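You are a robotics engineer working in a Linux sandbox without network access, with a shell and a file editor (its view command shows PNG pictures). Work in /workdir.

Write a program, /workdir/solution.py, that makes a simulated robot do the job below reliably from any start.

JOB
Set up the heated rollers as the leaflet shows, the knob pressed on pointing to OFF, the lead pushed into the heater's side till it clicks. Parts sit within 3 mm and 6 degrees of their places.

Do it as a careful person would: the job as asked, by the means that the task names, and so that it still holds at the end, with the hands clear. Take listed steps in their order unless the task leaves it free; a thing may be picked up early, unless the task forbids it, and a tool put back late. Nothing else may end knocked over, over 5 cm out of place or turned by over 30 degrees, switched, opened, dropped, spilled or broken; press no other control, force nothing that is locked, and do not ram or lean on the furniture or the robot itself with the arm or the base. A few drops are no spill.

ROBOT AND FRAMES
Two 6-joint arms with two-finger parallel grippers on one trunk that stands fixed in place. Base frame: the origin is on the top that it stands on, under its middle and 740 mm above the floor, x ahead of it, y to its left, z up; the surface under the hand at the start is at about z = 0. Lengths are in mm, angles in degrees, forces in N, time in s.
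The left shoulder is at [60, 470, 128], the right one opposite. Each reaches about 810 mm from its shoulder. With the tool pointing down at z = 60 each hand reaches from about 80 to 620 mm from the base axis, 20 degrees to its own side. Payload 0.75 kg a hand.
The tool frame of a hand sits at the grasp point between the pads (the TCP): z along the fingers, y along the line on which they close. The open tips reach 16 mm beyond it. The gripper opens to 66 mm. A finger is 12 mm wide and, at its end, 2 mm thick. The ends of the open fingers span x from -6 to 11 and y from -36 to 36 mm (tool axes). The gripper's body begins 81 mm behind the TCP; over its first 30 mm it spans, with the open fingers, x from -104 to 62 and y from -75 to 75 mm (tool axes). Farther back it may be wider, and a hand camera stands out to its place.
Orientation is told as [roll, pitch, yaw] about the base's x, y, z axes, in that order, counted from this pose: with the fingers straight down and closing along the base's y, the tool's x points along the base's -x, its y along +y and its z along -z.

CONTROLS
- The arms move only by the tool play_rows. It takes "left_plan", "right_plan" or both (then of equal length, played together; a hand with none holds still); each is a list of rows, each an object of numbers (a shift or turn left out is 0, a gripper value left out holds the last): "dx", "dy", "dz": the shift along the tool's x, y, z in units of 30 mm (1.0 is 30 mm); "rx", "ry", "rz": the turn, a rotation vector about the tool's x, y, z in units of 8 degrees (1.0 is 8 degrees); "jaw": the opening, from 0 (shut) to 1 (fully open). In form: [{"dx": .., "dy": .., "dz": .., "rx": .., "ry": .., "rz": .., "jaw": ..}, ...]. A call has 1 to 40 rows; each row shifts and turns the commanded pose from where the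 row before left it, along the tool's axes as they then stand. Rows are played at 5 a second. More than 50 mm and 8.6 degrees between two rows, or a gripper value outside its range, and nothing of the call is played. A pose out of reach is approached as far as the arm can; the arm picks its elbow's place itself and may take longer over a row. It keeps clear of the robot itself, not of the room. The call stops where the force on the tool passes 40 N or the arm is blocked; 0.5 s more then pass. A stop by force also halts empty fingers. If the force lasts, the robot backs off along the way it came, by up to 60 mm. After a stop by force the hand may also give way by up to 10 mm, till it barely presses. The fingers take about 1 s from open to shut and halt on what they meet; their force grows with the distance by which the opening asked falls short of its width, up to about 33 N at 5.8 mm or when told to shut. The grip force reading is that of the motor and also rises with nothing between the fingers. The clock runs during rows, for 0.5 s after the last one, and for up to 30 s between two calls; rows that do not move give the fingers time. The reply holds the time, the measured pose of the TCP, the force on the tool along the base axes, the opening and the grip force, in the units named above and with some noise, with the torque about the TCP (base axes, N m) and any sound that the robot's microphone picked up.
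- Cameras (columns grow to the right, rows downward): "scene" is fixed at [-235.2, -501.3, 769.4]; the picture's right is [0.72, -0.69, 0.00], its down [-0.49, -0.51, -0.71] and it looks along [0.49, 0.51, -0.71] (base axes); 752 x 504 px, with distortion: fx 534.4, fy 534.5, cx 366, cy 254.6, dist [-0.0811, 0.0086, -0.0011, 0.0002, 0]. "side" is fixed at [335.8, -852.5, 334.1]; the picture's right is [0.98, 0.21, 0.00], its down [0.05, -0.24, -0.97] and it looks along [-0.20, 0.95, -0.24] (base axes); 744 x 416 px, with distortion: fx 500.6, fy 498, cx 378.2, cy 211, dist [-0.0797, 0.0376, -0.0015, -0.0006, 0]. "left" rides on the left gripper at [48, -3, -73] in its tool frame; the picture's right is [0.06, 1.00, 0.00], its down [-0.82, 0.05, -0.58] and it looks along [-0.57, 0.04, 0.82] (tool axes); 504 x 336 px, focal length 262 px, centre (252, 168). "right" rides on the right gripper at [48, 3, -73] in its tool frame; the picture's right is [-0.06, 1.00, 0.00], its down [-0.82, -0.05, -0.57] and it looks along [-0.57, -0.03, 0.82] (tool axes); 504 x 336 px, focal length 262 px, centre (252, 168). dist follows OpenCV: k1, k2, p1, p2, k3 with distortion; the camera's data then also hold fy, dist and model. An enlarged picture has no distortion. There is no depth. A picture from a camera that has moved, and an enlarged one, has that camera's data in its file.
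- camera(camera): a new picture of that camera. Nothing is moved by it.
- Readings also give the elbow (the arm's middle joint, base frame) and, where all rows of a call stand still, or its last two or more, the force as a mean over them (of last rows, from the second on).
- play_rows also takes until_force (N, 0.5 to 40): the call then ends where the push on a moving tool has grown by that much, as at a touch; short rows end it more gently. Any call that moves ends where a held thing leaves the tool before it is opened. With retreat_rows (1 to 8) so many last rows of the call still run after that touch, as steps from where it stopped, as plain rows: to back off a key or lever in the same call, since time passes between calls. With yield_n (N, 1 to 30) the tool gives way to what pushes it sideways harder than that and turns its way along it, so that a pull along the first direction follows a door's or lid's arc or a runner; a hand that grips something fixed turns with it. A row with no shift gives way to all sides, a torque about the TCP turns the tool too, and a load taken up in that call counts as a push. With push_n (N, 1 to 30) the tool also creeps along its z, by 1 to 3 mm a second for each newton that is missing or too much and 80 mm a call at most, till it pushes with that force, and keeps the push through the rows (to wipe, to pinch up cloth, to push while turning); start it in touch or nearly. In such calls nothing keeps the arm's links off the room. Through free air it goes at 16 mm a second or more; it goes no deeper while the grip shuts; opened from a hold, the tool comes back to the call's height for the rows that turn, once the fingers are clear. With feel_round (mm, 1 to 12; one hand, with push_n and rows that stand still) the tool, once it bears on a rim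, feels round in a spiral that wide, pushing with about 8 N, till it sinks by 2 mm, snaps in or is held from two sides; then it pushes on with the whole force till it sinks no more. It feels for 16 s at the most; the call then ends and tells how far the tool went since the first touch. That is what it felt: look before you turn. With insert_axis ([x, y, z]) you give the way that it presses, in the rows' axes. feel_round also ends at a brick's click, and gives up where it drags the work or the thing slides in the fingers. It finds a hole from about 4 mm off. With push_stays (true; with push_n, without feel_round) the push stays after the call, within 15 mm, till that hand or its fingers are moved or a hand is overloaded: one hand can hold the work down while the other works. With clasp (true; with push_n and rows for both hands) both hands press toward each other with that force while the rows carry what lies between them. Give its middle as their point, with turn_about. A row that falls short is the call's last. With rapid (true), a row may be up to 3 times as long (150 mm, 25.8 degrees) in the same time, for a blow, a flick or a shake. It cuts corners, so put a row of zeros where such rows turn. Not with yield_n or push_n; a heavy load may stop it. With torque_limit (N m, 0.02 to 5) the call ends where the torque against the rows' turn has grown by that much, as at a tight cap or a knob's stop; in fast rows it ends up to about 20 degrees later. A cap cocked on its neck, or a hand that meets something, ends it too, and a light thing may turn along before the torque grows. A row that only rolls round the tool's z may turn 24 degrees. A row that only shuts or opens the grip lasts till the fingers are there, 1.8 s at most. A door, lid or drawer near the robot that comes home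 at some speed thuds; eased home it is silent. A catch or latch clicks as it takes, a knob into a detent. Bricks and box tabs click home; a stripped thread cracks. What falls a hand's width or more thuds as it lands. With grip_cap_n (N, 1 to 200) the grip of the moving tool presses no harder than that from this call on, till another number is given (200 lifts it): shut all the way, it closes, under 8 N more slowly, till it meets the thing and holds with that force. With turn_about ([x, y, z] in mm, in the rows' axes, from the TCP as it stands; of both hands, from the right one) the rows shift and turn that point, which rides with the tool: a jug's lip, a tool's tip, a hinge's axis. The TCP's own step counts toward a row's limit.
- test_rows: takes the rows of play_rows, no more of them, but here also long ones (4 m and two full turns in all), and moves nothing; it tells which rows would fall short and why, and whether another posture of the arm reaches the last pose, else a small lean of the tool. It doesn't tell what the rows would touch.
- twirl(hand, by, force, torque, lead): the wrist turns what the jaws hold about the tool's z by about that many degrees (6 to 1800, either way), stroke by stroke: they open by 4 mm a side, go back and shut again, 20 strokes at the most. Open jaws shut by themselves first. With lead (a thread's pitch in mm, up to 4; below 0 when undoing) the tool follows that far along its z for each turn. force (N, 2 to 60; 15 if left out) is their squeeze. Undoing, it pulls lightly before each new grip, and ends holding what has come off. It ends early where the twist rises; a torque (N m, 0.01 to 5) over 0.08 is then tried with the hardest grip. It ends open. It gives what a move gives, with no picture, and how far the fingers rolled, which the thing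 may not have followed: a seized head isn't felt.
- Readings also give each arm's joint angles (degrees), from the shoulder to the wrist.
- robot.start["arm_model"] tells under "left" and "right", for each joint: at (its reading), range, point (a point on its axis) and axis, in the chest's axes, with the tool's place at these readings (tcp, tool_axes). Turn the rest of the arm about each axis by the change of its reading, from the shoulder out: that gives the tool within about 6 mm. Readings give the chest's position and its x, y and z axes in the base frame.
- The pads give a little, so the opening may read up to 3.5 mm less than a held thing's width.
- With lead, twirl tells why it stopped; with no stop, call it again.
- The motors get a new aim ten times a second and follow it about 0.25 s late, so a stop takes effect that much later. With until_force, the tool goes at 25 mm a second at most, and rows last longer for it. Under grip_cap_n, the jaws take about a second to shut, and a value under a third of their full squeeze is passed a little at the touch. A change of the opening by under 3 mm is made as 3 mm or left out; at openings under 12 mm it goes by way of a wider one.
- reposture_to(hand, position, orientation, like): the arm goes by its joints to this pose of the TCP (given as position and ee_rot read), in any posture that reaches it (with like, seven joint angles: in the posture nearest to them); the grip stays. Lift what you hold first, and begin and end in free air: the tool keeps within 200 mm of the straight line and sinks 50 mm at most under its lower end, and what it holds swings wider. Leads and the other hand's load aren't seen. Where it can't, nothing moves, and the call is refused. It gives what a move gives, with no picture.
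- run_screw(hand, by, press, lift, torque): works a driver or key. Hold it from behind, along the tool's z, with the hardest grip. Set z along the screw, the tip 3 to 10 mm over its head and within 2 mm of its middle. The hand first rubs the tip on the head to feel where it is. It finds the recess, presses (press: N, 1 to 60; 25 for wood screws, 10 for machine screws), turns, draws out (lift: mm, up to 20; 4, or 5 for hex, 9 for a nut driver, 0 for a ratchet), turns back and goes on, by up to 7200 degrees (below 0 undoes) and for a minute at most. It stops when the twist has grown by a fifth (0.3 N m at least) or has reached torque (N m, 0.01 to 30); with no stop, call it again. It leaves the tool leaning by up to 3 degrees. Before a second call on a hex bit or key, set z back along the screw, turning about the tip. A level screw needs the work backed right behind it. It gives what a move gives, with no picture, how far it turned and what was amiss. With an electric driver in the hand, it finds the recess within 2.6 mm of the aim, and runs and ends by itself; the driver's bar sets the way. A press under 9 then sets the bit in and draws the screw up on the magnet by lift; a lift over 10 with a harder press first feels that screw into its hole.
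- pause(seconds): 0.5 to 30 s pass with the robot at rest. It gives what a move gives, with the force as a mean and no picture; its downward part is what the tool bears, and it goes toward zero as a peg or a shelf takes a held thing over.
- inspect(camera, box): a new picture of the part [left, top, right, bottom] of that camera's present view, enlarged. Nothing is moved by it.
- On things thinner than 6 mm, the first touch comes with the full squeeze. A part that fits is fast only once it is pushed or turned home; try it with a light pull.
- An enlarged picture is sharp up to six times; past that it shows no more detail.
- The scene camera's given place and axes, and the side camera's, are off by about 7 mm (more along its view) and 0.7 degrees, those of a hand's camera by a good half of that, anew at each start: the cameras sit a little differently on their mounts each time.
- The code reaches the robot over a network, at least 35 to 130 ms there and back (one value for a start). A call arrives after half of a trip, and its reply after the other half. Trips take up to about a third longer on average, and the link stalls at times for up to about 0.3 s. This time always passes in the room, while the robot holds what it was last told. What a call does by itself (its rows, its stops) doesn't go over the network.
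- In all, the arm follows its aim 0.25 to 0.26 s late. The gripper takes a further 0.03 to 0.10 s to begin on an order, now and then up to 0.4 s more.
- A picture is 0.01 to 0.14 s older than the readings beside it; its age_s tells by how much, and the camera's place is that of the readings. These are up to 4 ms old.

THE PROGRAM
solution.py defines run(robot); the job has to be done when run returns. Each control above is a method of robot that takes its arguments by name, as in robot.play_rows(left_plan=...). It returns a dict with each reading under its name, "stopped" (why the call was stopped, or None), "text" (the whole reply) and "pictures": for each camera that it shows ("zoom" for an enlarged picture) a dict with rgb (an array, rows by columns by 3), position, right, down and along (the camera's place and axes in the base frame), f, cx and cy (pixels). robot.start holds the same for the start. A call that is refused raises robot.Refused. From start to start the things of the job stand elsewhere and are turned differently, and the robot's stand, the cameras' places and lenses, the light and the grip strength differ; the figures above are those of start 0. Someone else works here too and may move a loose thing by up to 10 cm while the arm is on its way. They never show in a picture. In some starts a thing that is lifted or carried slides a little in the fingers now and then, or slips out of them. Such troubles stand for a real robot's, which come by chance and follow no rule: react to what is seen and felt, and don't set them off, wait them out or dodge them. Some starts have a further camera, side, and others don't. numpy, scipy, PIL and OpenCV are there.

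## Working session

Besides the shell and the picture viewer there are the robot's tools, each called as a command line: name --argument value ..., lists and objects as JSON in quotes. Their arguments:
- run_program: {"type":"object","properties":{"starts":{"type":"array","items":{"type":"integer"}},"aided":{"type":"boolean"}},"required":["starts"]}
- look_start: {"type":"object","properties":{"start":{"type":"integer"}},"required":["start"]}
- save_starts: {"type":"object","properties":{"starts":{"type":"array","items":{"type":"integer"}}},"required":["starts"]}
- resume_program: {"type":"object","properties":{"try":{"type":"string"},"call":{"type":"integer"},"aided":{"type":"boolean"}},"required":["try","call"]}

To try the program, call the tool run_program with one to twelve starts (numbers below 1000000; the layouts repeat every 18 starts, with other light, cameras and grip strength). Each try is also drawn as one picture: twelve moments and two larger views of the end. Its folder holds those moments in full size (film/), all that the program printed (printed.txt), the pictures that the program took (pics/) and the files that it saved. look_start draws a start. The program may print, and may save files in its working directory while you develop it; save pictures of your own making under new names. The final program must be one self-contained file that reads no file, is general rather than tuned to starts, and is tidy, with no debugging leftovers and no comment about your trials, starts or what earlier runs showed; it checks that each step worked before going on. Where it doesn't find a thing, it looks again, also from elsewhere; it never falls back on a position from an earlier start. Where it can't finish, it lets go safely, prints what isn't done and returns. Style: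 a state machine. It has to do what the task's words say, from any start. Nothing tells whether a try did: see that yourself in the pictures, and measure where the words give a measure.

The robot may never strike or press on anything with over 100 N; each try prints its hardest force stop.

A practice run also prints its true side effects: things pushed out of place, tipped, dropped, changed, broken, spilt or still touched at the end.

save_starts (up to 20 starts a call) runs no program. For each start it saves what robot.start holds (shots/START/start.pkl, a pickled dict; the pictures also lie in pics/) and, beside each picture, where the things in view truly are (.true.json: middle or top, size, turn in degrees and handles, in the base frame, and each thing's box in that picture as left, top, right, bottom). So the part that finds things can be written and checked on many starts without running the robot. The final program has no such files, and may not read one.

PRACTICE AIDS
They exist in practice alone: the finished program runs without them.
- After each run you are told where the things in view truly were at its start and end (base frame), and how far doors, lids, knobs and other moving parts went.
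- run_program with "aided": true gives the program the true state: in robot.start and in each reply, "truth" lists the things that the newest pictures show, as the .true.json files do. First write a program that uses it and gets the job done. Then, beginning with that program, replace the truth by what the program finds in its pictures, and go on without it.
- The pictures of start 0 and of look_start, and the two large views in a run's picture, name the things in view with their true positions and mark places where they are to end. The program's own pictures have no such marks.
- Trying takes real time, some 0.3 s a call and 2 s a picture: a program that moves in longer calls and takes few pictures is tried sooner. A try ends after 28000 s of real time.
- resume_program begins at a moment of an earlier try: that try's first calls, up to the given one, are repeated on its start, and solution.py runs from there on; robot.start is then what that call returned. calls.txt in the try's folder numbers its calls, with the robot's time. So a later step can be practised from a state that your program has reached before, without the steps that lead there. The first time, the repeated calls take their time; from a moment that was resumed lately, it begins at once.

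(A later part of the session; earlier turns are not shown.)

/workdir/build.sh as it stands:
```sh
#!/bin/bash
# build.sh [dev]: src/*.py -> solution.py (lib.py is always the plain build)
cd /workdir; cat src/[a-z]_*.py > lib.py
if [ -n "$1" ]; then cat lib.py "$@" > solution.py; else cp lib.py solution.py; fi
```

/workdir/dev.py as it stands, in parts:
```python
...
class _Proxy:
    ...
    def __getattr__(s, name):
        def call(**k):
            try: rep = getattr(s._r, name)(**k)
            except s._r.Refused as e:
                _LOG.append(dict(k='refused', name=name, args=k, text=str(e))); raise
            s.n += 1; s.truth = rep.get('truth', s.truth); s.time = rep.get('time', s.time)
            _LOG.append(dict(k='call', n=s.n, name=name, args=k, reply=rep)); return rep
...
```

run_program --starts '[4,5,10]' --aided true

```text
start 4: the program ran to its end; ended at 587 s after 415 calls; force stops 0; side effects: hr cover is still touched; picture: runs/010_start4/film.png
truly, at the start (base frame, mm): large heated roller middle [231.0, -130.0, 31.0], turned 140.0 degrees; large heated roller middle [91.0, -118.0, 31.0], turned 122.0 degrees; large heated roller middle [290.0, -209.0, 31.0], turned 97.0 degrees; medium heated roller middle [52.0, -219.0, 31.0], turned 102.0 degrees; medium heated roller middle [15.0, -144.0, 31.0], turned 88.0 degrees; small heated roller middle [356.0, -125.0, 31.0], turned 49.0 degrees; small heated roller middle [404.0, -202.0, 31.0], turned -159.0 degrees; small heated roller middle [351.0, -196.0, 31.0], turned 124.0 degrees; pin cup middle [87.0, 22.0, 25.0], turned 7.0 degrees; clear cover middle [337.0, 393.0, 53.0], turned -20.0 degrees; heat knob middle [134.0, 231.0, 9.0], turned 84.0 degrees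; lead connector middle [174.0, -184.0, 8.0], turned -7.0 degrees; roller heater middle [303.0, 20.0, 46.0], turned -90.0 degrees; roller leaflet middle [583.0, 21.0, 133.0], turned -90.0 degrees; heater lead middle [308.0, -370.0, 3.0]; wide-tooth comb middle [284.0, -442.0, 19.0], turned -90.0 degrees
truly, at the end (base frame, mm): large heated roller middle [388.0, -38.0, 83.0], turned 141.0 degrees; large heated roller middle [388.0, 78.0, 83.0], turned 165.0 degrees; large heated roller middle [388.0, 20.0, 83.0], turned 90.0 degrees; medium heated roller middle [331.0, -38.0, 83.0], turned 5.0 degrees; medium heated roller middle [331.0, 79.0, 83.0], turned 77.0 degrees; small heated roller middle [273.0, -38.0, 83.0], turned 86.0 degrees; small heated roller middle [273.0, 20.0, 83.0], turned -128.0 degrees; small heated roller middle [273.0, 78.0, 83.0], turned 141.0 degrees; pin cup middle [332.0, 21.0, 77.0], turned -70.0 degrees; clear cover middle [333.0, 19.0, 101.0], turned -89.0 degrees; heat knob middle [196.0, -30.0, 53.0], turned -89.0 degrees; lead connector middle [174.0, -184.0, 8.0], turned -7.0 degrees; roller heater middle [303.0, 20.0, 46.0], turned -90.0 degrees; wide-tooth comb middle [284.0, -442.0, 19.0], turned -90.0 degrees; roller leaflet middle [583.0, 21.0, 133.0], turned -90.0 degrees; coconut oil bottle middle [328.0, -580.0, 54.0], turned -90.0 degrees
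Setback: the cover does not go into its seat
Not done: cover, lead

start 5: the program ran to its end; ended at 6576 s after 3739 calls; force stops 0; side effects: hr cover is still touched; picture: runs/010_start5/film.png
truly, at the start (base frame, mm): large heated roller middle [358.0, -187.0, 31.0], turned 141.0 degrees; large heated roller middle [435.0, -177.0, 31.0], turned -98.0 degrees; large heated roller middle [310.0, -277.0, 31.0], turned 98.0 degrees; medium heated roller middle [430.0, -264.0, 31.0], turned 83.0 degrees; medium heated roller middle [116.0, -284.0, 31.0], turned 155.0 degrees; small heated roller middle [138.0, -213.0, 31.0], turned -145.0 degrees; small heated roller middle [222.0, -205.0, 31.0], turned 18.0 degrees; small heated roller middle [274.0, -216.0, 31.0], turned 24.0 degrees; pin cup middle [124.0, -83.0, 25.0], turned -73.0 degrees; clear cover middle [306.0, 219.0, 53.0], turned -92.0 degrees; heat knob middle [124.0, 7.0, 9.0], turned 38.0 degrees; lead connector middle [178.0, -318.0, 8.0], turned 17.0 degrees; roller heater middle [303.0, -30.0, 46.0], turned -90.0 degrees; roller leaflet middle [582.0, -10.0, 133.0], turned -90.0 degrees; heater lead middle [364.0, -411.0, 3.0]; wide-tooth comb middle [284.0, -492.0, 19.0], turned -90.0 degrees
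truly, at the end (base frame, mm): large heated roller middle [389.0, -88.0, 83.0], turned 163.0 degrees; large heated roller middle [389.0, 28.0, 83.0], turned -75.0 degrees; large heated roller middle [389.0, -29.0, 83.0], turned 105.0 degrees; medium heated roller middle [331.0, 28.0, 83.0], turned 96.0 degrees; medium heated roller middle [331.0, -88.0, 83.0], turned 78.0 degrees; small heated roller middle [273.0, 28.0, 83.0], turned -129.0 degrees; small heated roller middle [273.0, -88.0, 83.0], turned 50.0 degrees; small heated roller middle [273.0, -30.0, 83.0], turned 41.0 degrees; pin cup middle [332.0, -30.0, 77.0], turned -102.0 degrees; clear cover middle [337.0, -32.0, 102.0], turned -88.0 degrees; heat knob middle [190.0, -101.0, 53.0], turned -89.0 degrees; lead connector middle [178.0, -318.0, 8.0], turned 17.0 degrees; roller heater middle [303.0, -30.0, 46.0], turned -90.0 degrees; roller leaflet middle [582.0, -10.0, 133.0], turned -90.0 degrees; wide-tooth comb middle [284.0, -492.0, 19.0], turned -90.0 degrees; wooden rest middle [283.0, -515.0, 8.0], turned -90.0 degrees
Setback: the cover does not go into its seat
Not done: cover, lead

start 10: the program ran to its end; ended at 618 s after 427 calls; force stops 0; side effects: hr cover is still touched; picture: runs/010_start10/film.png
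truly, at the start (base frame, mm): large heated roller middle [503.0, -65.0, 31.0], turned 44.0 degrees; large heated roller middle [91.0, 40.0, 31.0], turned 137.0 degrees; large heated roller middle [299.0, -73.0, 31.0], turned 111.0 degrees; medium heated roller middle [423.0, -84.0, 31.0], turned 123.0 degrees; medium heated roller middle [267.0, -146.0, 31.0], turned 7.0 degrees; small heated roller middle [351.0, -15.0, 31.0], turned 7.0 degrees; small heated roller middle [350.0, -216.0, 31.0], turned 60.0 degrees; small heated roller middle [174.0, -251.0, 31.0], turned -9.0 degrees; pin cup middle [172.0, 24.0, 25.0], turned 31.0 degrees; clear cover middle [368.0, 338.0, 53.0], turned -87.0 degrees; heat knob middle [99.0, 166.0, 9.0], turned -55.0 degrees; lead connector middle [213.0, -68.0, 8.0], turned 5.0 degrees; roller heater middle [353.0, 120.0, 46.0], turned -90.0 degrees; heater lead middle [381.0, -224.0, 3.0]; wide-tooth comb middle [334.0, -342.0, 19.0], turned -90.0 degrees; wooden rest middle [333.0, -365.0, 8.0], turned -90.0 degrees
truly, at the end (base frame, mm): large heated roller middle [439.0, 62.0, 83.0], turned 69.0 degrees; large heated roller middle [439.0, 120.0, 83.0], turned -137.0 degrees; large heated roller middle [440.0, 178.0, 83.0], turned 125.0 degrees; medium heated roller middle [381.0, 63.0, 83.0], turned 128.0 degrees; medium heated roller middle [381.0, 178.0, 83.0], turned 28.0 degrees; small heated roller middle [323.0, 178.0, 83.0], turned 19.0 degrees; small heated roller middle [323.0, 62.0, 83.0], turned 74.0 degrees; small heated roller middle [323.0, 120.0, 83.0], turned 112.0 degrees; pin cup middle [381.0, 119.0, 77.0], turned 62.0 degrees; clear cover middle [383.0, 119.0, 99.0], turned -90.0 degrees;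 heat knob middle [246.0, 70.0, 53.0], turned -88.0 degrees; lead connector middle [213.0, -68.0, 8.0], turned 5.0 degrees; roller heater middle [353.0, 120.0, 46.0], turned -90.0 degrees; coconut oil bottle middle [378.0, -480.0, 54.0], turned -90.0 degrees; oil cap middle [278.0, -485.0, 22.0], turned 90.0 degrees; dripper nozzle middle [278.0, -402.0, 22.0], turned 90.0 degrees
Setback: the cover does not go into its seat
Not done: cover, lead
```

```bash
cd /workdir; head -75 runs/010_start4/log.txt | cut -c1-170
```

```text
0 0 SURVEY
17 30     find_heater sup 0.88 n 421 at tool [-1.4 -7.5 2.2 2.1 -1.3 -0.5]
17 30     find_heater sup 0.96 n 278 at tool [0.6 -2.6 -0.8 0.4 -0.1 0.0]
17 30     find_heater sup 0.20 n 52 at tool [-2.2 -14.0 -16.0 0.1 -2.1 2.8]
17 30     find_heater sup 0.79 n 104 at tool [-9.0 12.5 13.9 0.1 0.2 0.5]
17 30     find_heater sup 0.11 n 39 at tool [15.2 -14.1 -8.5 -2.2 -1.0 -4.6]
17 30     find_heater sup 0.91 n 265 at tool [3.6 0.9 2.2 -0.1 0.3 -0.1]
17 30     find_heater sup 0.74 n 301 at tool [2.4 -5.1 -2.6 0.0 -0.1 -0.1]
17 30     find_heater sup 0.65 n 164 at tool [-1.8 -5.0 -1.8 0.1 -0.2 -0.0]
19 36     find_heater sup 0.96 n 457 at tool [0.5 0.2 2.5 -0.3 -0.2 0.0]
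21 43     find_heater sup 0.92 n 478 at tool [1.3 1.8 -0.7 -0.1 0.3 -0.1]
23 47     find_heater sup 0.92 n 460 at tool [-0.1 0.3 0.3 -0.3 -0.0 -0.0]
38 76     find_heater sup 0.80 n 336 at tool [6.6 -12.3 2.3 2.2 0.9 1.2]
38 76     find_heater sup 0.93 n 184 at tool [21.4 -2.6 1.2 0.8 0.5 5.7]
38 76     find_heater sup 0.94 n 163 at tool [-6.7 -10.8 10.8 -0.2 -0.2 0.1]
38 76     find_heater sup 0.79 n 213 at tool [4.5 6.2 -4.4 -0.0 0.3 0.2]
38 76     find_heater sup 0.86 n 274 at tool [3.0 0.6 -1.3 0.2 -0.0 0.0]
38 76     find_heater sup 0.83 n 151 at tool [-2.0 1.8 0.7 -0.0 -0.0 0.2]
38 76     find_heater sup 0.83 n 151 at tool [-12.3 13.2 0.8 -0.0 0.0 -5.8]
38 76     find_heater sup 0.83 n 152 at tool [17.6 -8.0 0.5 -0.0 -0.1 6.1]
38 76     find_heater sup 0.10 n 36 at tool [22.3 -17.1 -2.9 1.4 6.3 -0.3]
38 76     find_heater sup 0.08 n 28 at tool [31.3 -0.2 48.5 3.5 0.4 -3.9]
40 82     find_heater sup 0.94 n 476 at tool [-1.1 1.0 0.8 0.1 -0.1 0.1]
42 89     find_heater sup 0.97 n 463 at tool [-1.9 2.8 0.3 -0.1 -0.2 -0.1]
44 93     find_heater sup 0.92 n 456 at tool [1.6 2.2 -0.0 0.1 0.0 -0.0]
44 93 found 12 missing []
44 93 CHOOSE
44 93    pin cup [-216.3 1.4 0.0] seat 0 right cost 3.1 tilt 15 q [59.4 32.7 68.3 6.4 62.8 -18.0]
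44 93 APPROACH
47 110     sight_heater sup 0.00 n 0 at tool [0.0 0.0 0.0 0.0 0.0 0.0]
47 110     look pin cup sup 1.00 seen 1.00 [-0.1 1.3 -1.9 0.3 -0.2 3.9] T-me [0.5 -0.6 1.9] tilt 0 yaw -0
49 112     sight_heater sup 0.00 n 0 at tool [0.0 0.0 0.0 0.0 0.0 0.0]
49 112     look pin cup sup 0.97 seen 1.00 [-0.2 -0.0 -1.2 0.4 -0.0 0.2] T-me [0.6 -0.5 1.2] tilt 0 yaw 0
49 112 GRIP
54 118       gap 34.7 33.4
55 119       mv to goal [-245.0 3.8 -40.4] lag [-0.7 1.2 -0.1]
56 119     look_at_held pin cup sup 0.99 seen 0.79 [1.4 -0.3 2.1 0.3 -0.2 0.1] T-me [-0.3 -0.2 0.3] tilt 0 yaw -0
56 119     sight_heater sup 0.00 n 0 at tool [0.0 0.0 0.0 0.0 0.0 0.0]
56 119 CARRY
57 124       mv to goal [0.1 0.2 66.7] lag [0.1 0.2 -0.3]
58 124     look_at_held pin cup sup 1.00 seen 0.79 [-0.1 -0.2 0.1 -0.1 0.2 -0.3] T-me [-0.0 0.0 0.2] tilt 0 yaw 0
58 124     sight_heater sup 0.92 n 244 at tool [-0.5 -0.4 -0.2 0.1 -0.1 -0.1]
59 126       mv to goal [0.4 0.6 67.3] lag [0.6 0.8 0.3]
59 126 INSERT
60 128       mv to goal [-0.6 0.1 25.7] lag [-0.6 0.1 -0.3]
61 128     look_at_held pin cup sup 0.99 seen 0.80 [-0.0 -0.2 0.1 -0.1 0.0 -0.6] T-me [-0.4 0.1 0.3] tilt 0 yaw 0
61 128     sight_heater sup 0.94 n 262 at tool [-0.3 0.0 0.1 0.0 -0.0 0.1]
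62 129       mv to goal [0.4 -0.0 19.2] lag [0.4 -0.0 -1.8]
63 130       mv to goal [-0.2 -0.3 18.7] lag [-0.2 -0.3 1.7]
64 131       mv to goal [0.8 1.7 16.8] lag [0.8 1.7 -0.2]
65 132       mv to goal [-1.3 -1.7 16.5] lag [-1.3 -1.7 -0.5]
66 133       mv to goal [-0.3 -0.5 17.1] lag [-0.3 -0.5 0.1]
67 134       mv to goal [0.9 0.8 16.8] lag [0.9 0.8 -0.2]
68 135       mv to goal [-0.6 -1.0 17.3] lag [-0.6 -1.0 0.3]
69 137       push to goal [-0.0 -0.1 4.3] lag [-0.0 -0.1 0.3] rot [0.0 0.2 -0.0] F [-0.2 1.0 1.8] 
70 138       push to goal [0.8 0.6 -0.5] lag [0.8 0.6 0.5] rot [0.2 0.0 -0.1] F [1.7 2.6 7.4] 
70 138 RELEASE
71 139       push to goal [0.8 0.8 -0.5] lag [0.0 0.2 0.0] rot [0.0 -0.0 -0.1] F [0.2 -0.1 8.9] 
74 143 CHECK
75 143     sight_heater sup 0.91 n 356 at tool [0.0 -0.2 -0.2 0.0 0.0 -0.0]
75 143     check pin cup sup 0.88 seen 1.00 [0.7 0.8 -0.0 0.2 0.0 -0.2] T-me [0.3 0.3 0.0] tilt 0 yaw -0
75 143    RESULT pin cup 0 T-me [1.0 1.0 0.0] tilt 0 yaw -0
75 143 CHOOSE
75 143    large roller [-210.7 -136.2 0.0] seat 0 left cost 0.8 tilt 15 q [-50.7 23.8 80.8 3.6 61.3 -5.4]
75 143 APPROACH
79 157     sight_heater sup 0.00 n 0 at tool [0.0 0.0 0.0 0.0 0.0 0.0]
79 157     look large roller sup 0.99 seen 1.00 [-1.4 -3.6 2.0 -0.1 0.2 -1.1] T-me [-0.1 1.7 -2.0] tilt 0 yaw 0
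81 159     sight_heater sup 0.00 n 0 at tool [0.0 0.0 0.0 0.0 0.0 0.0]
81 159     look large roller sup 0.99 seen 1.00 [-0.3 0.2 2.9 -0.1 0.2 -4.3] T-me [0.2 1.5 -2.9] tilt 0 yaw -0
81 159 GRIP
87 166       gap 34.7 32.9
88 167       mv to goal [-297.9 -195.4 -38.9] lag [-0.1 1.5 0.2]
89 167     look_at_held large roller sup 0.88 seen 0.71 [-0.5 -0.3 4.8 -0.7 0.1 0.4] T-me [0.6 0.3 -3.0] tilt 0 yaw 0
89 167     sight_heater sup 0.00 n 0 at tool [0.0 0.0 0.0 0.0 0.0 0.0]
89 167 CARRY
```

```bash
cd /workdir
sed -i 's/            s.n += 1;/            if s.time > 1300: raise RuntimeError("dev time guard")\n            s.n += 1;/' dev.py
n=$(grep -n "RESULT small" runs/010_start5/log.txt | tail -1 | cut -d: -f1); tail -n +$n runs/010_start5/log.txt | grep -E "seat|RESULT" | cut -c1-150 | head -8;  grep -c "RESULT" runs/010_start5/log.txt; n=$(grep -n "RESULT knob" runs/010_start5/log.txt | tail -1 | cut -d: -f1); sed -n "$((n-36)),$((n))p" runs/010_start5/log.txt | cut -c1-150; echo;  n=$(grep -n "RESULT knob" runs/010_start4/log.txt | tail -1 | cut -d: -f1); sed -n "$((n-26)),$((n+36))p" runs/010_start4/log.txt | cut -c1-150
```

```text
328 438    RESULT small roller 2 T-me [0.0 0.0 0.0] tilt 0 yaw 0
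328 438    knob [-177.9 42.0 0.0] seat 0 right cost 2.5 tilt 0 q [73.1 17.0 99.7 -3.7 60.2 56.6]
336 450    knob [-179.4 37.3 0.0] seat 0 right cost 2.4 tilt 0 q [73.1 17.0 99.7 -3.7 60.2 56.5]
344 464    knob [-179.3 37.3 0.0] seat 0 right cost 2.5 tilt 0 q [73.1 17.0 99.7 -3.7 60.2 56.5]
352 478    knob [-179.1 37.4 0.0] seat 0 right cost 2.5 tilt 0 q [73.1 17.0 99.7 -3.7 60.2 56.5]
360 492    knob [-179.1 37.6 0.0] seat 0 right cost 2.5 tilt 0 q [73.1 17.0 99.7 -3.6 60.2 56.5]
368 506    knob [-179.1 37.3 0.0] seat 0 right cost 2.5 tilt 0 q [73.1 17.0 99.7 -3.6 60.2 56.5]
376 520    knob [-179.6 38.1 0.0] seat 0 right cost 2.4 tilt 0 q [73.1 17.0 99.7 -3.6 60.2 56.5]
10
3661 6456     sight_heater sup 0.00 n 0 at tool [0.0 0.0 0.0 0.0 0.0 0.0]
3661 6456     look knob sup 0.72 seen 1.00 [-0.1 0.7 -2.0 0.0 0.0 -0.2] T-me [1.1 -2.0 2.0] tilt 0 yaw 0
3661 6456 GRIP
3671 6468       gap 28.5 33.1
3672 6470       mv to goal [-72.4 88.5 -32.1] lag [-0.4 -4.8 -0.2]
3673 6470     look_at_held knob sup 0.74 seen 0.71 [-2.5 -3.0 -2.7 -1.5 -1.3 0.9] T-me [1.2 -2.8 2.9] tilt 1 yaw -0
3673 6470     sight_heater sup 0.00 n 0 at tool [0.0 0.0 0.0 0.0 0.0 0.0]
3673 6470 CARRY
3674 6477       mv to goal [61.3 12.9 86.2] lag [3.1 -1.9 3.2]
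3675 6477     look_at_held knob sup 0.73 seen 0.72 [-0.3 0.0 -0.1 -0.1 1.2 -0.2] T-me [-0.2 -2.3 2.9] tilt 3 yaw 0
3675 6477     sight_heater sup 0.81 n 175 at tool [-4.0 1.8 -0.2 -0.2 -1.7 -0.1]
3676 6479       mv to goal [-0.3 -1.2 91.2] lag [-0.0 -1.2 8.3]
3676 6479 INSERT
3677 6481       mv to goal [1.1 -5.0 31.1] lag [1.1 -5.0 9.1]
3678 6481     look_at_held knob sup 0.86 seen 0.72 [0.3 -0.1 0.1 -0.4 -1.2 -0.1] T-me [-1.3 -3.1 2.8] tilt 3 yaw 0
3678 6481     sight_heater sup 0.80 n 16 at tool [-0.9 1.7 0.4 0.1 -0.1 0.1]
3679 6483       mv to goal [-1.3 -5.7 22.7] lag [-1.3 -5.7 5.7]
3680 6485       mv to goal [-1.3 -6.0 16.6] lag [-1.3 -6.0 3.6]
3681 6487       mv to goal [-2.6 -4.1 18.1] lag [-2.6 -4.1 5.1]
3682 6488       mv to goal [-0.7 -6.5 16.8] lag [-0.7 -6.5 3.8]
3683 6489       mv to goal [-3.3 -6.4 16.0] lag [-3.3 -6.4 3.0]
3684 6491       mv to goal [-2.1 -7.0 17.2] lag [-2.1 -7.0 4.2]
3685 6492       mv to goal [-1.8 -6.1 15.6] lag [-1.8 -6.1 2.6]
3686 6494       push to goal [-2.7 -7.0 8.2] lag [-2.7 -7.0 3.2] rot [-2.2 0.6 -0.0] F [0.1 -1.3 7.2] 
3687 6496       push to goal [-4.3 -13.5 6.7] lag [-4.3 -13.5 1.6] rot [-3.7 1.1 0.1] F [-3.8 -9.1 15.1] [-0.0 -0.0 -5.0]
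3688 6500       push to goal [-3.4 -13.9 -0.6] lag [-3.4 -13.9 -4.4] rot [-3.7 1.2 -0.2] F [-1.7 -3.9 3.6] [-0.0 -0.0 -10.0]
3689 6504       push to goal [-3.8 -13.9 -2.2] lag [-3.8 -13.9 -1.2] rot [-3.4 0.8 -0.2] F [1.3 1.8 4.2] [-0.0 -0.0 -15.0]
3690 6507       push to goal [-4.4 -13.6 -0.8] lag [-4.4 -13.6 0.2] rot [-3.6 0.8 0.2] F [-3.3 -7.4 5.2] [-0.0 -0.0 -20.0]
3691 6511       push to goal [-3.9 -13.7 -1.9] lag [-3.9 -13.7 -0.9] rot [-3.5 1.0 0.0] F [-1.9 -6.2 4.4] [-0.0 -0.0 -25.0]
3692 6514       push to goal [-4.2 -14.0 -2.5] lag [-4.2 -14.0 -1.5] rot [-3.7 1.3 -0.2] F [-2.1 -8.3 5.6] [-0.0 -0.0 -30.0]
3693 6518       push to goal [-3.9 -14.7 -3.3] lag [-3.9 -14.7 -2.3] rot [-3.8 1.0 -0.4] F [-0.9 -3.1 12.6] [-0.0 -0.0 -35.0]
3693 6518 RELEASE
3694 6518       push to goal [-4.7 -18.7 0.9] lag [-0.8 -4.0 4.2] rot [-1.4 0.3 0.0] F [0.6 1.4 -3.5] 
3697 6523 CHECK
3698 6523     sight_heater sup 0.70 n 113 at tool [-4.2 1.1 -3.2 -0.0 -1.1 0.1]
3698 6523     check knob sup 0.05 seen 1.00 [-2.2 -4.0 -0.7 0.1 -0.0 -2.1] T-me [-3.8 -17.0 0.7] tilt 0 yaw 3
3698 6523    RESULT knob 0 T-me [-6.0 -21.0 0.0] tilt 0 yaw 1

348 496       mv to goal [-0.4 1.1 84.3] lag [-1.3 0.2 -0.6]
348 496 INSERT
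349 498       mv to goal [3.0 0.7 22.3] lag [3.0 0.7 0.3]
350 498     look_at_held knob sup 0.93 seen 0.76 [3.6 4.4 7.6 5.4 -4.8 1.1] T-me [0.2 0.7 1.1] tilt 6 yaw 2
350 498     sight_heater sup 1.00 n 36 at tool [-0.4 -0.4 1.0 -0.1 -0.0 0.3]
351 501       mv to goal [-0.4 -1.1 18.3] lag [-0.4 -1.1 1.3]
352 502       mv to goal [0.1 0.1 9.7] lag [0.1 0.1 -3.3]
353 504       mv to goal [-0.5 2.5 13.4] lag [-0.5 2.5 0.4]
354 505       mv to goal [-0.6 -1.4 13.9] lag [-0.6 -1.4 0.9]
355 506       mv to goal [1.8 -0.2 13.6] lag [1.8 -0.2 0.6]
356 507       mv to goal [-1.6 -1.4 12.9] lag [-1.6 -1.4 -0.1]
357 508       mv to goal [1.2 -0.1 14.0] lag [1.2 -0.1 1.0]
358 509       push to goal [-1.3 -0.1 5.5] lag [-1.3 -0.1 0.5] rot [0.1 0.2 0.0] F [0.4 -1.2 2.4] 
359 511       push to goal [-1.4 0.1 0.4] lag [-1.4 0.1 -2.1] rot [0.3 0.0 -0.0] F [1.9 -7.2 10.6] [-0.0 -0.0 -5.0]
360 512       push to goal [-1.2 0.1 0.6] lag [-1.2 0.1 1.6] rot [0.1 -0.2 -0.0] F [0.4 -2.9 3.7] [-0.0 -0.0 -10.0]
361 514       HEARD ['heard: snap'] None
361 514       push to goal [-1.7 -0.0 -0.7] lag [-1.7 -0.0 0.3] rot [0.1 -0.2 -0.1] F [-1.6 -1.1 18.5] [-0.0 -0.0 -15.0]
362 515       push to goal [-1.8 -0.0 -0.8] lag [-1.8 -0.0 0.2] rot [0.4 -0.0 -0.1] F [-3.7 12.9 17.5] [-0.0 -0.0 -20.0]
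363 516       push to goal [-1.7 0.0 -0.9] lag [-1.7 0.0 0.1] rot [0.1 -0.1 -0.0] F [3.1 -11.1 12.1] [-0.0 -0.0 -25.0]
364 517       push to goal [-1.8 -0.1 -1.0] lag [-1.8 -0.1 0.0] rot [-0.4 -0.2 -0.1] F [0.2 0.4 10.5] [-0.0 -0.0 -30.0]
365 518       push to goal [-2.0 -0.1 -0.8] lag [-2.0 -0.1 0.2] rot [-0.1 0.0 0.1] F [-3.1 9.6 23.2] [-0.0 -0.0 -35.0]
365 518 RELEASE
366 519       push to goal [-1.7 -0.1 -1.1] lag [0.3 0.1 -0.2] rot [0.1 -0.0 -0.0] F [0.4 -1.4 7.3] 
369 524 CHECK
370 524     sight_heater sup 1.00 n 20 at tool [-0.0 -0.3 -0.2 -0.1 -0.0 0.1]
370 524     check knob sup 0.77 seen 1.00 [-0.5 -0.5 -0.9 -0.0 -0.2 0.4] T-me [0.5 0.5 0.9] tilt 0 yaw 1
370 524    RESULT knob 0 T-me [0.0 0.0 0.0] tilt 0 yaw 1
370 524 CHOOSE
370 524    cover [32.4 369.1 0.0] seat 0 left cost 0.5 tilt 8 q [-58.4 30.6 60.8 -0.1 82.0 17.7]
370 524 APPROACH
373 531     sight_heater sup 0.00 n 0 at tool [0.0 0.0 0.0 0.0 0.0 0.0]
373 531     look cover sup 0.78 seen 0.61 [1.1 5.0 -6.1 0.1 0.0 0.3] T-me [0.5 -0.9 6.1] tilt 0 yaw -0
375 533     sight_heater sup 0.00 n 0 at tool [0.0 0.0 0.0 0.0 0.0 0.0]
375 533     look cover sup 0.73 seen 0.60 [-0.9 -0.4 -5.5 -0.4 0.4 0.0] T-me [1.1 -0.9 5.5] tilt 0 yaw -0
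375 533 GRIP
380 539       gap 26.9 33.7
381 540       mv to goal [2.9 374.1 -33.8] lag [-1.6 0.3 -1.9]
382 540     look_at_held cover sup 0.76 seen 0.44 [-5.8 3.9 2.1 2.7 1.5 2.2] T-me [7.3 -1.4 -0.1] tilt 0 yaw -3
382 540     sight_heater sup 0.00 n 0 at tool [0.0 0.0 0.0 0.0 0.0 0.0]
382 540 CARRY
383 546       mv to goal [-1.8 0.6 81.1] lag [-1.8 0.6 -1.9]
384 546     look_at_held cover sup 0.51 seen 0.46 [1.3 1.3 -0.1 0.9 -0.6 -2.1] T-me [-2.1 -4.0 -2.0] tilt 3 yaw 0
384 546     sight_heater sup 0.92 n 126 at tool [1.1 -0.4 -0.1 -0.2 0.2 0.1]
385 548       mv to goal [2.3 2.9 81.2] lag [1.0 1.6 -1.7]
385 548 INSERT
386 550       mv to goal [0.8 -1.2 23.8] lag [0.8 -1.2 3.8]
387 550     look_at_held cover sup 0.63 seen 0.48 [0.8 2.7 0.4 1.5 -0.8 -2.3] T-me [-0.7 -6.1 -2.1] tilt 4 yaw 1
387 550     sight_heater sup 0.78 n 121 at tool [-0.0 0.2 -0.2 -0.3 0.0 0.0]
388 551       mv to goal [1.8 -1.9 19.8] lag [1.8 -1.9 4.8]
389 553       mv to goal [-1.1 -4.2 11.8] lag [-1.1 -4.2 0.8]
390 554       mv to goal [-1.2 0.4 11.3] lag [-1.2 0.4 0.3]
391 555       mv to goal [-0.7 -0.8 11.3] lag [-0.7 -0.8 0.3]
392 556       mv to goal [-0.6 -0.9 11.1] lag [-0.6 -0.9 0.1]
393 557       mv to goal [-0.4 -0.9 10.9] lag [-0.4 -0.9 -0.1]
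394 558       mv to goal [-0.8 0.3 10.8] lag [-0.8 0.3 -0.2]
395 560       push to goal [1.5 2.4 4.1] lag [1.5 2.4 5.1] rot [0.1 -0.3 -0.8] F [-2.3 0.3 17.0] 
396 561       mv to goal [1.6 4.6 9.3] lag [1.6 4.6 -10.7]
397 561     look_at_held cover sup 0.69 seen 0.50 [4.9 0.2 1.5 -0.5 -3.1 0.4] T-me [-2.2 -4.3 -2.7] tilt 2 yaw 1
397 561     sight_heater sup 0.72 n 111 at tool [-0.1 0.3 -0.4 -0.3 0.0 0.0]
398 563       mv to goal [8.7 6.6 15.6] lag [8.7 6.6 0.6]
399 565       mv to goal [7.1 4.6 13.0] lag [7.1 4.6 2.0]
400 566       mv to goal [6.5 3.6 10.2] lag [6.5 3.6 -0.8]
401 568       mv to goal [6.0 4.0 10.1] lag [6.0 4.0 -0.9]
```

```bash
cd /workdir && ls && cat build.sh && wc -l src/*.py && cat src/a_base.py src/b_shapes.py
```

```text
an1.py
an2.py
an3.py
an4.py
an5.py
an6.py
an7.py
build.sh
dev.py
dev2.py
dv.py
exp1.py
exp_base.py
geo0.py
geo1.py
geo2.py
geo3.py
kin.py
lib.py
mont.py
pics
runs
shots
solution.py
src
start0
t1.py
t2.py
t3.py
t4.py
t5.py
t6.py
t7.py
t8.py
t9.py
t_col.py
tab.py
v
vis.py
#!/bin/bash
# build.sh [dev]: src/*.py -> solution.py (lib.py is always the plain build)
cd /workdir; cat src/[a-z]_*.py > lib.py
if [ -n "$1" ]; then cat lib.py "$@" > solution.py; else cp lib.py solution.py; fi
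   92 src/a_base.py
   97 src/b_shapes.py
  122 src/c_view.py
  286 src/d_arm.py
   97 src/e_find.py
  114 src/f_plan.py
  395 src/g_job.py
 1203 total
"""Sets up the heated roller set in the leaflet's order: pin cup, large, medium and small
rollers, knob, cover, lead.

The heater's known shape is the measuring rule: both arms are calibrated on it, and every part
is measured with the hand's camera before it is gripped, while it is held and after it is let
go. Poses are 4 x 4 matrices in the frame in which the heater is first found. Lengths are in
mm, angles in radians.
"""
from collections import namedtuple
from dataclasses import dataclass
from itertools import permutations

import cv2
import numpy as np
from scipy.spatial.transform import Rotation

DEG = np.pi / 180
AHEAD, LEFT, UP = np.eye(3)


# ---------------------------------------------------------------- poses, singly or in arrays

def rot(vector):
    vector = np.array(vector, float)
    return Rotation.from_rotvec(vector.reshape(-1, 3)).as_matrix().reshape(vector.shape + (3,))


def pose(position=(0, 0, 0), axes=np.eye(3)):
    result = np.zeros(np.broadcast_shapes(np.shape(position)[:-1], np.shape(axes)[:-2]) + (4, 4))
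    result[..., :3, :3], result[..., :3, 3], result[..., 3, 3] = axes, position, 1
    return result


def turn(axis, angle):
    return pose(axes=rot(np.multiply.outer(angle, axis)))


def flat(x, y, z=0.0, yaw=0.0):
    return pose((x, y, z)) @ turn(UP, yaw)


def twist(vector):
    return pose(vector[..., :3], rot(vector[..., 3:]))


def untwist(frame):
    angles = Rotation.from_matrix(frame[..., :3, :3].reshape(-1, 3, 3)).as_rotvec()
    return np.concatenate([frame[..., :3, 3], angles.reshape(frame.shape[:-2] + (3,))], -1)


def inverse(frame):
    return np.linalg.inv(frame)


def apply(frame, points):
    return np.asarray(points, float) @ frame[..., :3, :3].swapaxes(-1, -2) + frame[..., None, :3, 3]


def shifted(frame, by):
    return pose(by) @ frame


def at_height(frame, z):
    return shifted(frame, np.multiply.outer(z - frame[..., 2, 3], UP))


def yaw_of(frame):
    return np.arctan2(frame[..., 1, 0], frame[..., 0, 0])


def lean_of(frame):
    return np.arccos(np.clip(frame[..., 2, 2], -1, 1))


def wrap(angle, period=2 * np.pi):
    return (angle + period / 2) % period - period / 2


def length(vector):
    return np.linalg.norm(vector, axis=-1)


def leeway(mm, degrees):
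    """How far a pose may be off, along and about its three axes."""
    return np.maximum(np.r_[np.ones(3) * mm, np.ones(3) * degrees * DEG], 1e-5)


def pointing(yaw, tilt):
    """A tool with its fingers down and closing level, the tips leaning toward the heading yaw."""
    return turn(UP, yaw) @ turn(LEFT, np.pi - tilt)


# ---------------------------------------------------------------- shapes of the things

PINK, PURPLE, TEAL, YELLOW, MAUVE, TINT, DARK, LIGHT = range(8)

# A convex shape, as its corner points, whose inside stands out in one colour channel. A model is
# a list of shapes, each hiding those after it. Shapes of one channel merge into one outline, and
# a shape without a channel only hides.
Shape = namedtuple("Shape", "points channel")


def lathe(profile, centre=(0, 0), sides=48):
    angle = np.arange(sides) * 2 * np.pi / sides
    return np.concatenate([np.c_[centre[0] + r * np.cos(angle), centre[1] + r * np.sin(angle),
                                 np.full(sides, z)] for r, z in profile])


def block(low, high, rounding=0.0):
    low, high = np.array(low, float) + rounding, np.array(high, float) - rounding
    corners = np.array(list(np.ndindex(2, 2, 2)))
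    bulge = rounding * corners[1:] / length(corners[1:])[:, None]
    return np.unique(np.concatenate([np.where(c, high, low) + (2 * c - 1) * bulge for c in corners]), axis=0)


# The heater's frame: origin under its middle, x toward the large posts.
BODY_HALF, BODY_TOP, TRAY_TOP, POST_TOP = (130, 102), 44, 52, 92
TRAY = (28, 0)
SPINDLE = (-107, -50)
INLET = (-95, -102, 24)
POSTS = {PINK: [(86, 58), (86, 0), (86, -58)], PURPLE: [(28, 58), (28, -58)],
         TEAL: [(-30, 58), (-30, 0), (-30, -58)]}
DISC_RADIUS = {PINK: 22.2, PURPLE: 18.6, TEAL: 15.6}
POST_RADIUS = {PINK: 11.2, PURPLE: 8.7, TEAL: 6.2}


def heater_model():
    posts = [(colour, POST_RADIUS[colour], place) for colour in POSTS for place in POSTS[colour]]
    tray = [(TRAY[0] + sx * a, sy * b, 50.7) for sx in (-1, 1) for sy in (-1, 1)
            for a, b in ((89.7, 83), (83, 89.7))]
    return ([Shape(lathe([(r - 3.05, POST_TOP)], place, 24), LIGHT) for _, r, place in posts]
            + [Shape(lathe([(r + 1.5, TRAY_TOP), (r + 1.5, POST_TOP)], place, 12), None) for _, r, place in posts]
            + [Shape(lathe([(25, TRAY_TOP), (25, 66)], TRAY, 12), None)]
            + [Shape(lathe([(DISC_RADIUS[colour], TRAY_TOP + 0.2)], place), colour) for colour, _, place in posts]
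            + [Shape(np.array(tray), DARK)])


HEATER = heater_model()


@dataclass(eq=False)
class Kind:
    """A sort of part. Its frame lies under its middle, x along the knob's line or the lead's nose."""

    name: str
    colour: int
    radius: float
    height: float
    width: float
    grip_height: float
    period: float  # the turn after which it looks the same; 0 if it is round
    spot: tuple  # from above, at this height, a disc of this radius differs from this ring
    model: list


def roller(name, colour, r):
    return Kind(name, colour, r, 62, 2 * r, 45, 0, (62, 3, 6, r - 2), [
        Shape(lathe([(4, 62)], sides=24), LIGHT),
        Shape(lathe([(r, 57), (r, 60.3), (r - 1.5, 62)]), colour),
        Shape(lathe([(r - 0.7, 4), (r - 0.7, 57)]), colour),
        Shape(lathe([(r, 0), (r, 4)]), colour)])


LARGE = roller("large roller", PINK, 19)
MEDIUM = roller("medium roller", PURPLE, 15.5)
SMALL = roller("small roller", TEAL, 12.5)
CUP = Kind("pin cup", YELLOW, 18, 50, 36, 35, 0, (50, 13, 15, 18), [
    Shape(lathe([(15, 50)]), DARK),
    Shape(lathe([(18, 0), (18, 50)]), YELLOW)])
KNOB = Kind("knob", MAUVE, 15, 18, 30, 11, 2 * np.pi, (16, 13, 19, 24), [
    Shape(block((2, -1.5, 18.2), (14, 1.5, 18.2)), LIGHT),
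    Shape(lathe([(15, 0), (15, 17), (14, 18)]), MAUVE)])
COVER = Kind("cover", MAUVE, 94, 106, 26, 95, np.pi / 2, (100, 11, 17, 22), [
    Shape(lathe([(13, 84), (13, 105), (12, 106)]), MAUVE),
    Shape(block((-94, -94, 0), (94, 94, 84)), TINT)])
LEAD = Kind("lead", DARK, 28, 16, 22, 10.5, 2 * np.pi, (12, 13, 26, 32), [
    Shape(block((-17, -11, 0), (17, 11, 16), 1.5), DARK),
    Shape(block((15, -7.5, 3.5), (29, 7.5, 12.5), 1), DARK),
    Shape(lathe([(4, -17), (3.5, -27), (2, -36)], (8, 0), 12)[:, ::-1], DARK)])
ROLLERS = [LARGE, MEDIUM, SMALL]
KINDS = [CUP, *ROLLERS, KNOB, COVER, LEAD]

# Where the parts end in the heater's frame, and from how far out they slide into these seats.
SEATS = {CUP: [flat(*TRAY, TRAY_TOP)], KNOB: [flat(*SPINDLE, BODY_TOP)], COVER: [flat(*TRAY, BODY_TOP)],
         LEAD: [flat(*np.subtract(INLET, (0, 17, 8)), np.pi / 2)],
         **{kind: [flat(*place, TRAY_TOP) for place in POSTS[kind.colour]] for kind in ROLLERS}}
ENTRY = {CUP: 14 * UP, KNOB: 10 * UP, COVER: 8 * UP, LEAD: -12 * AHEAD, **{kind: 40 * UP for kind in ROLLERS}}
```

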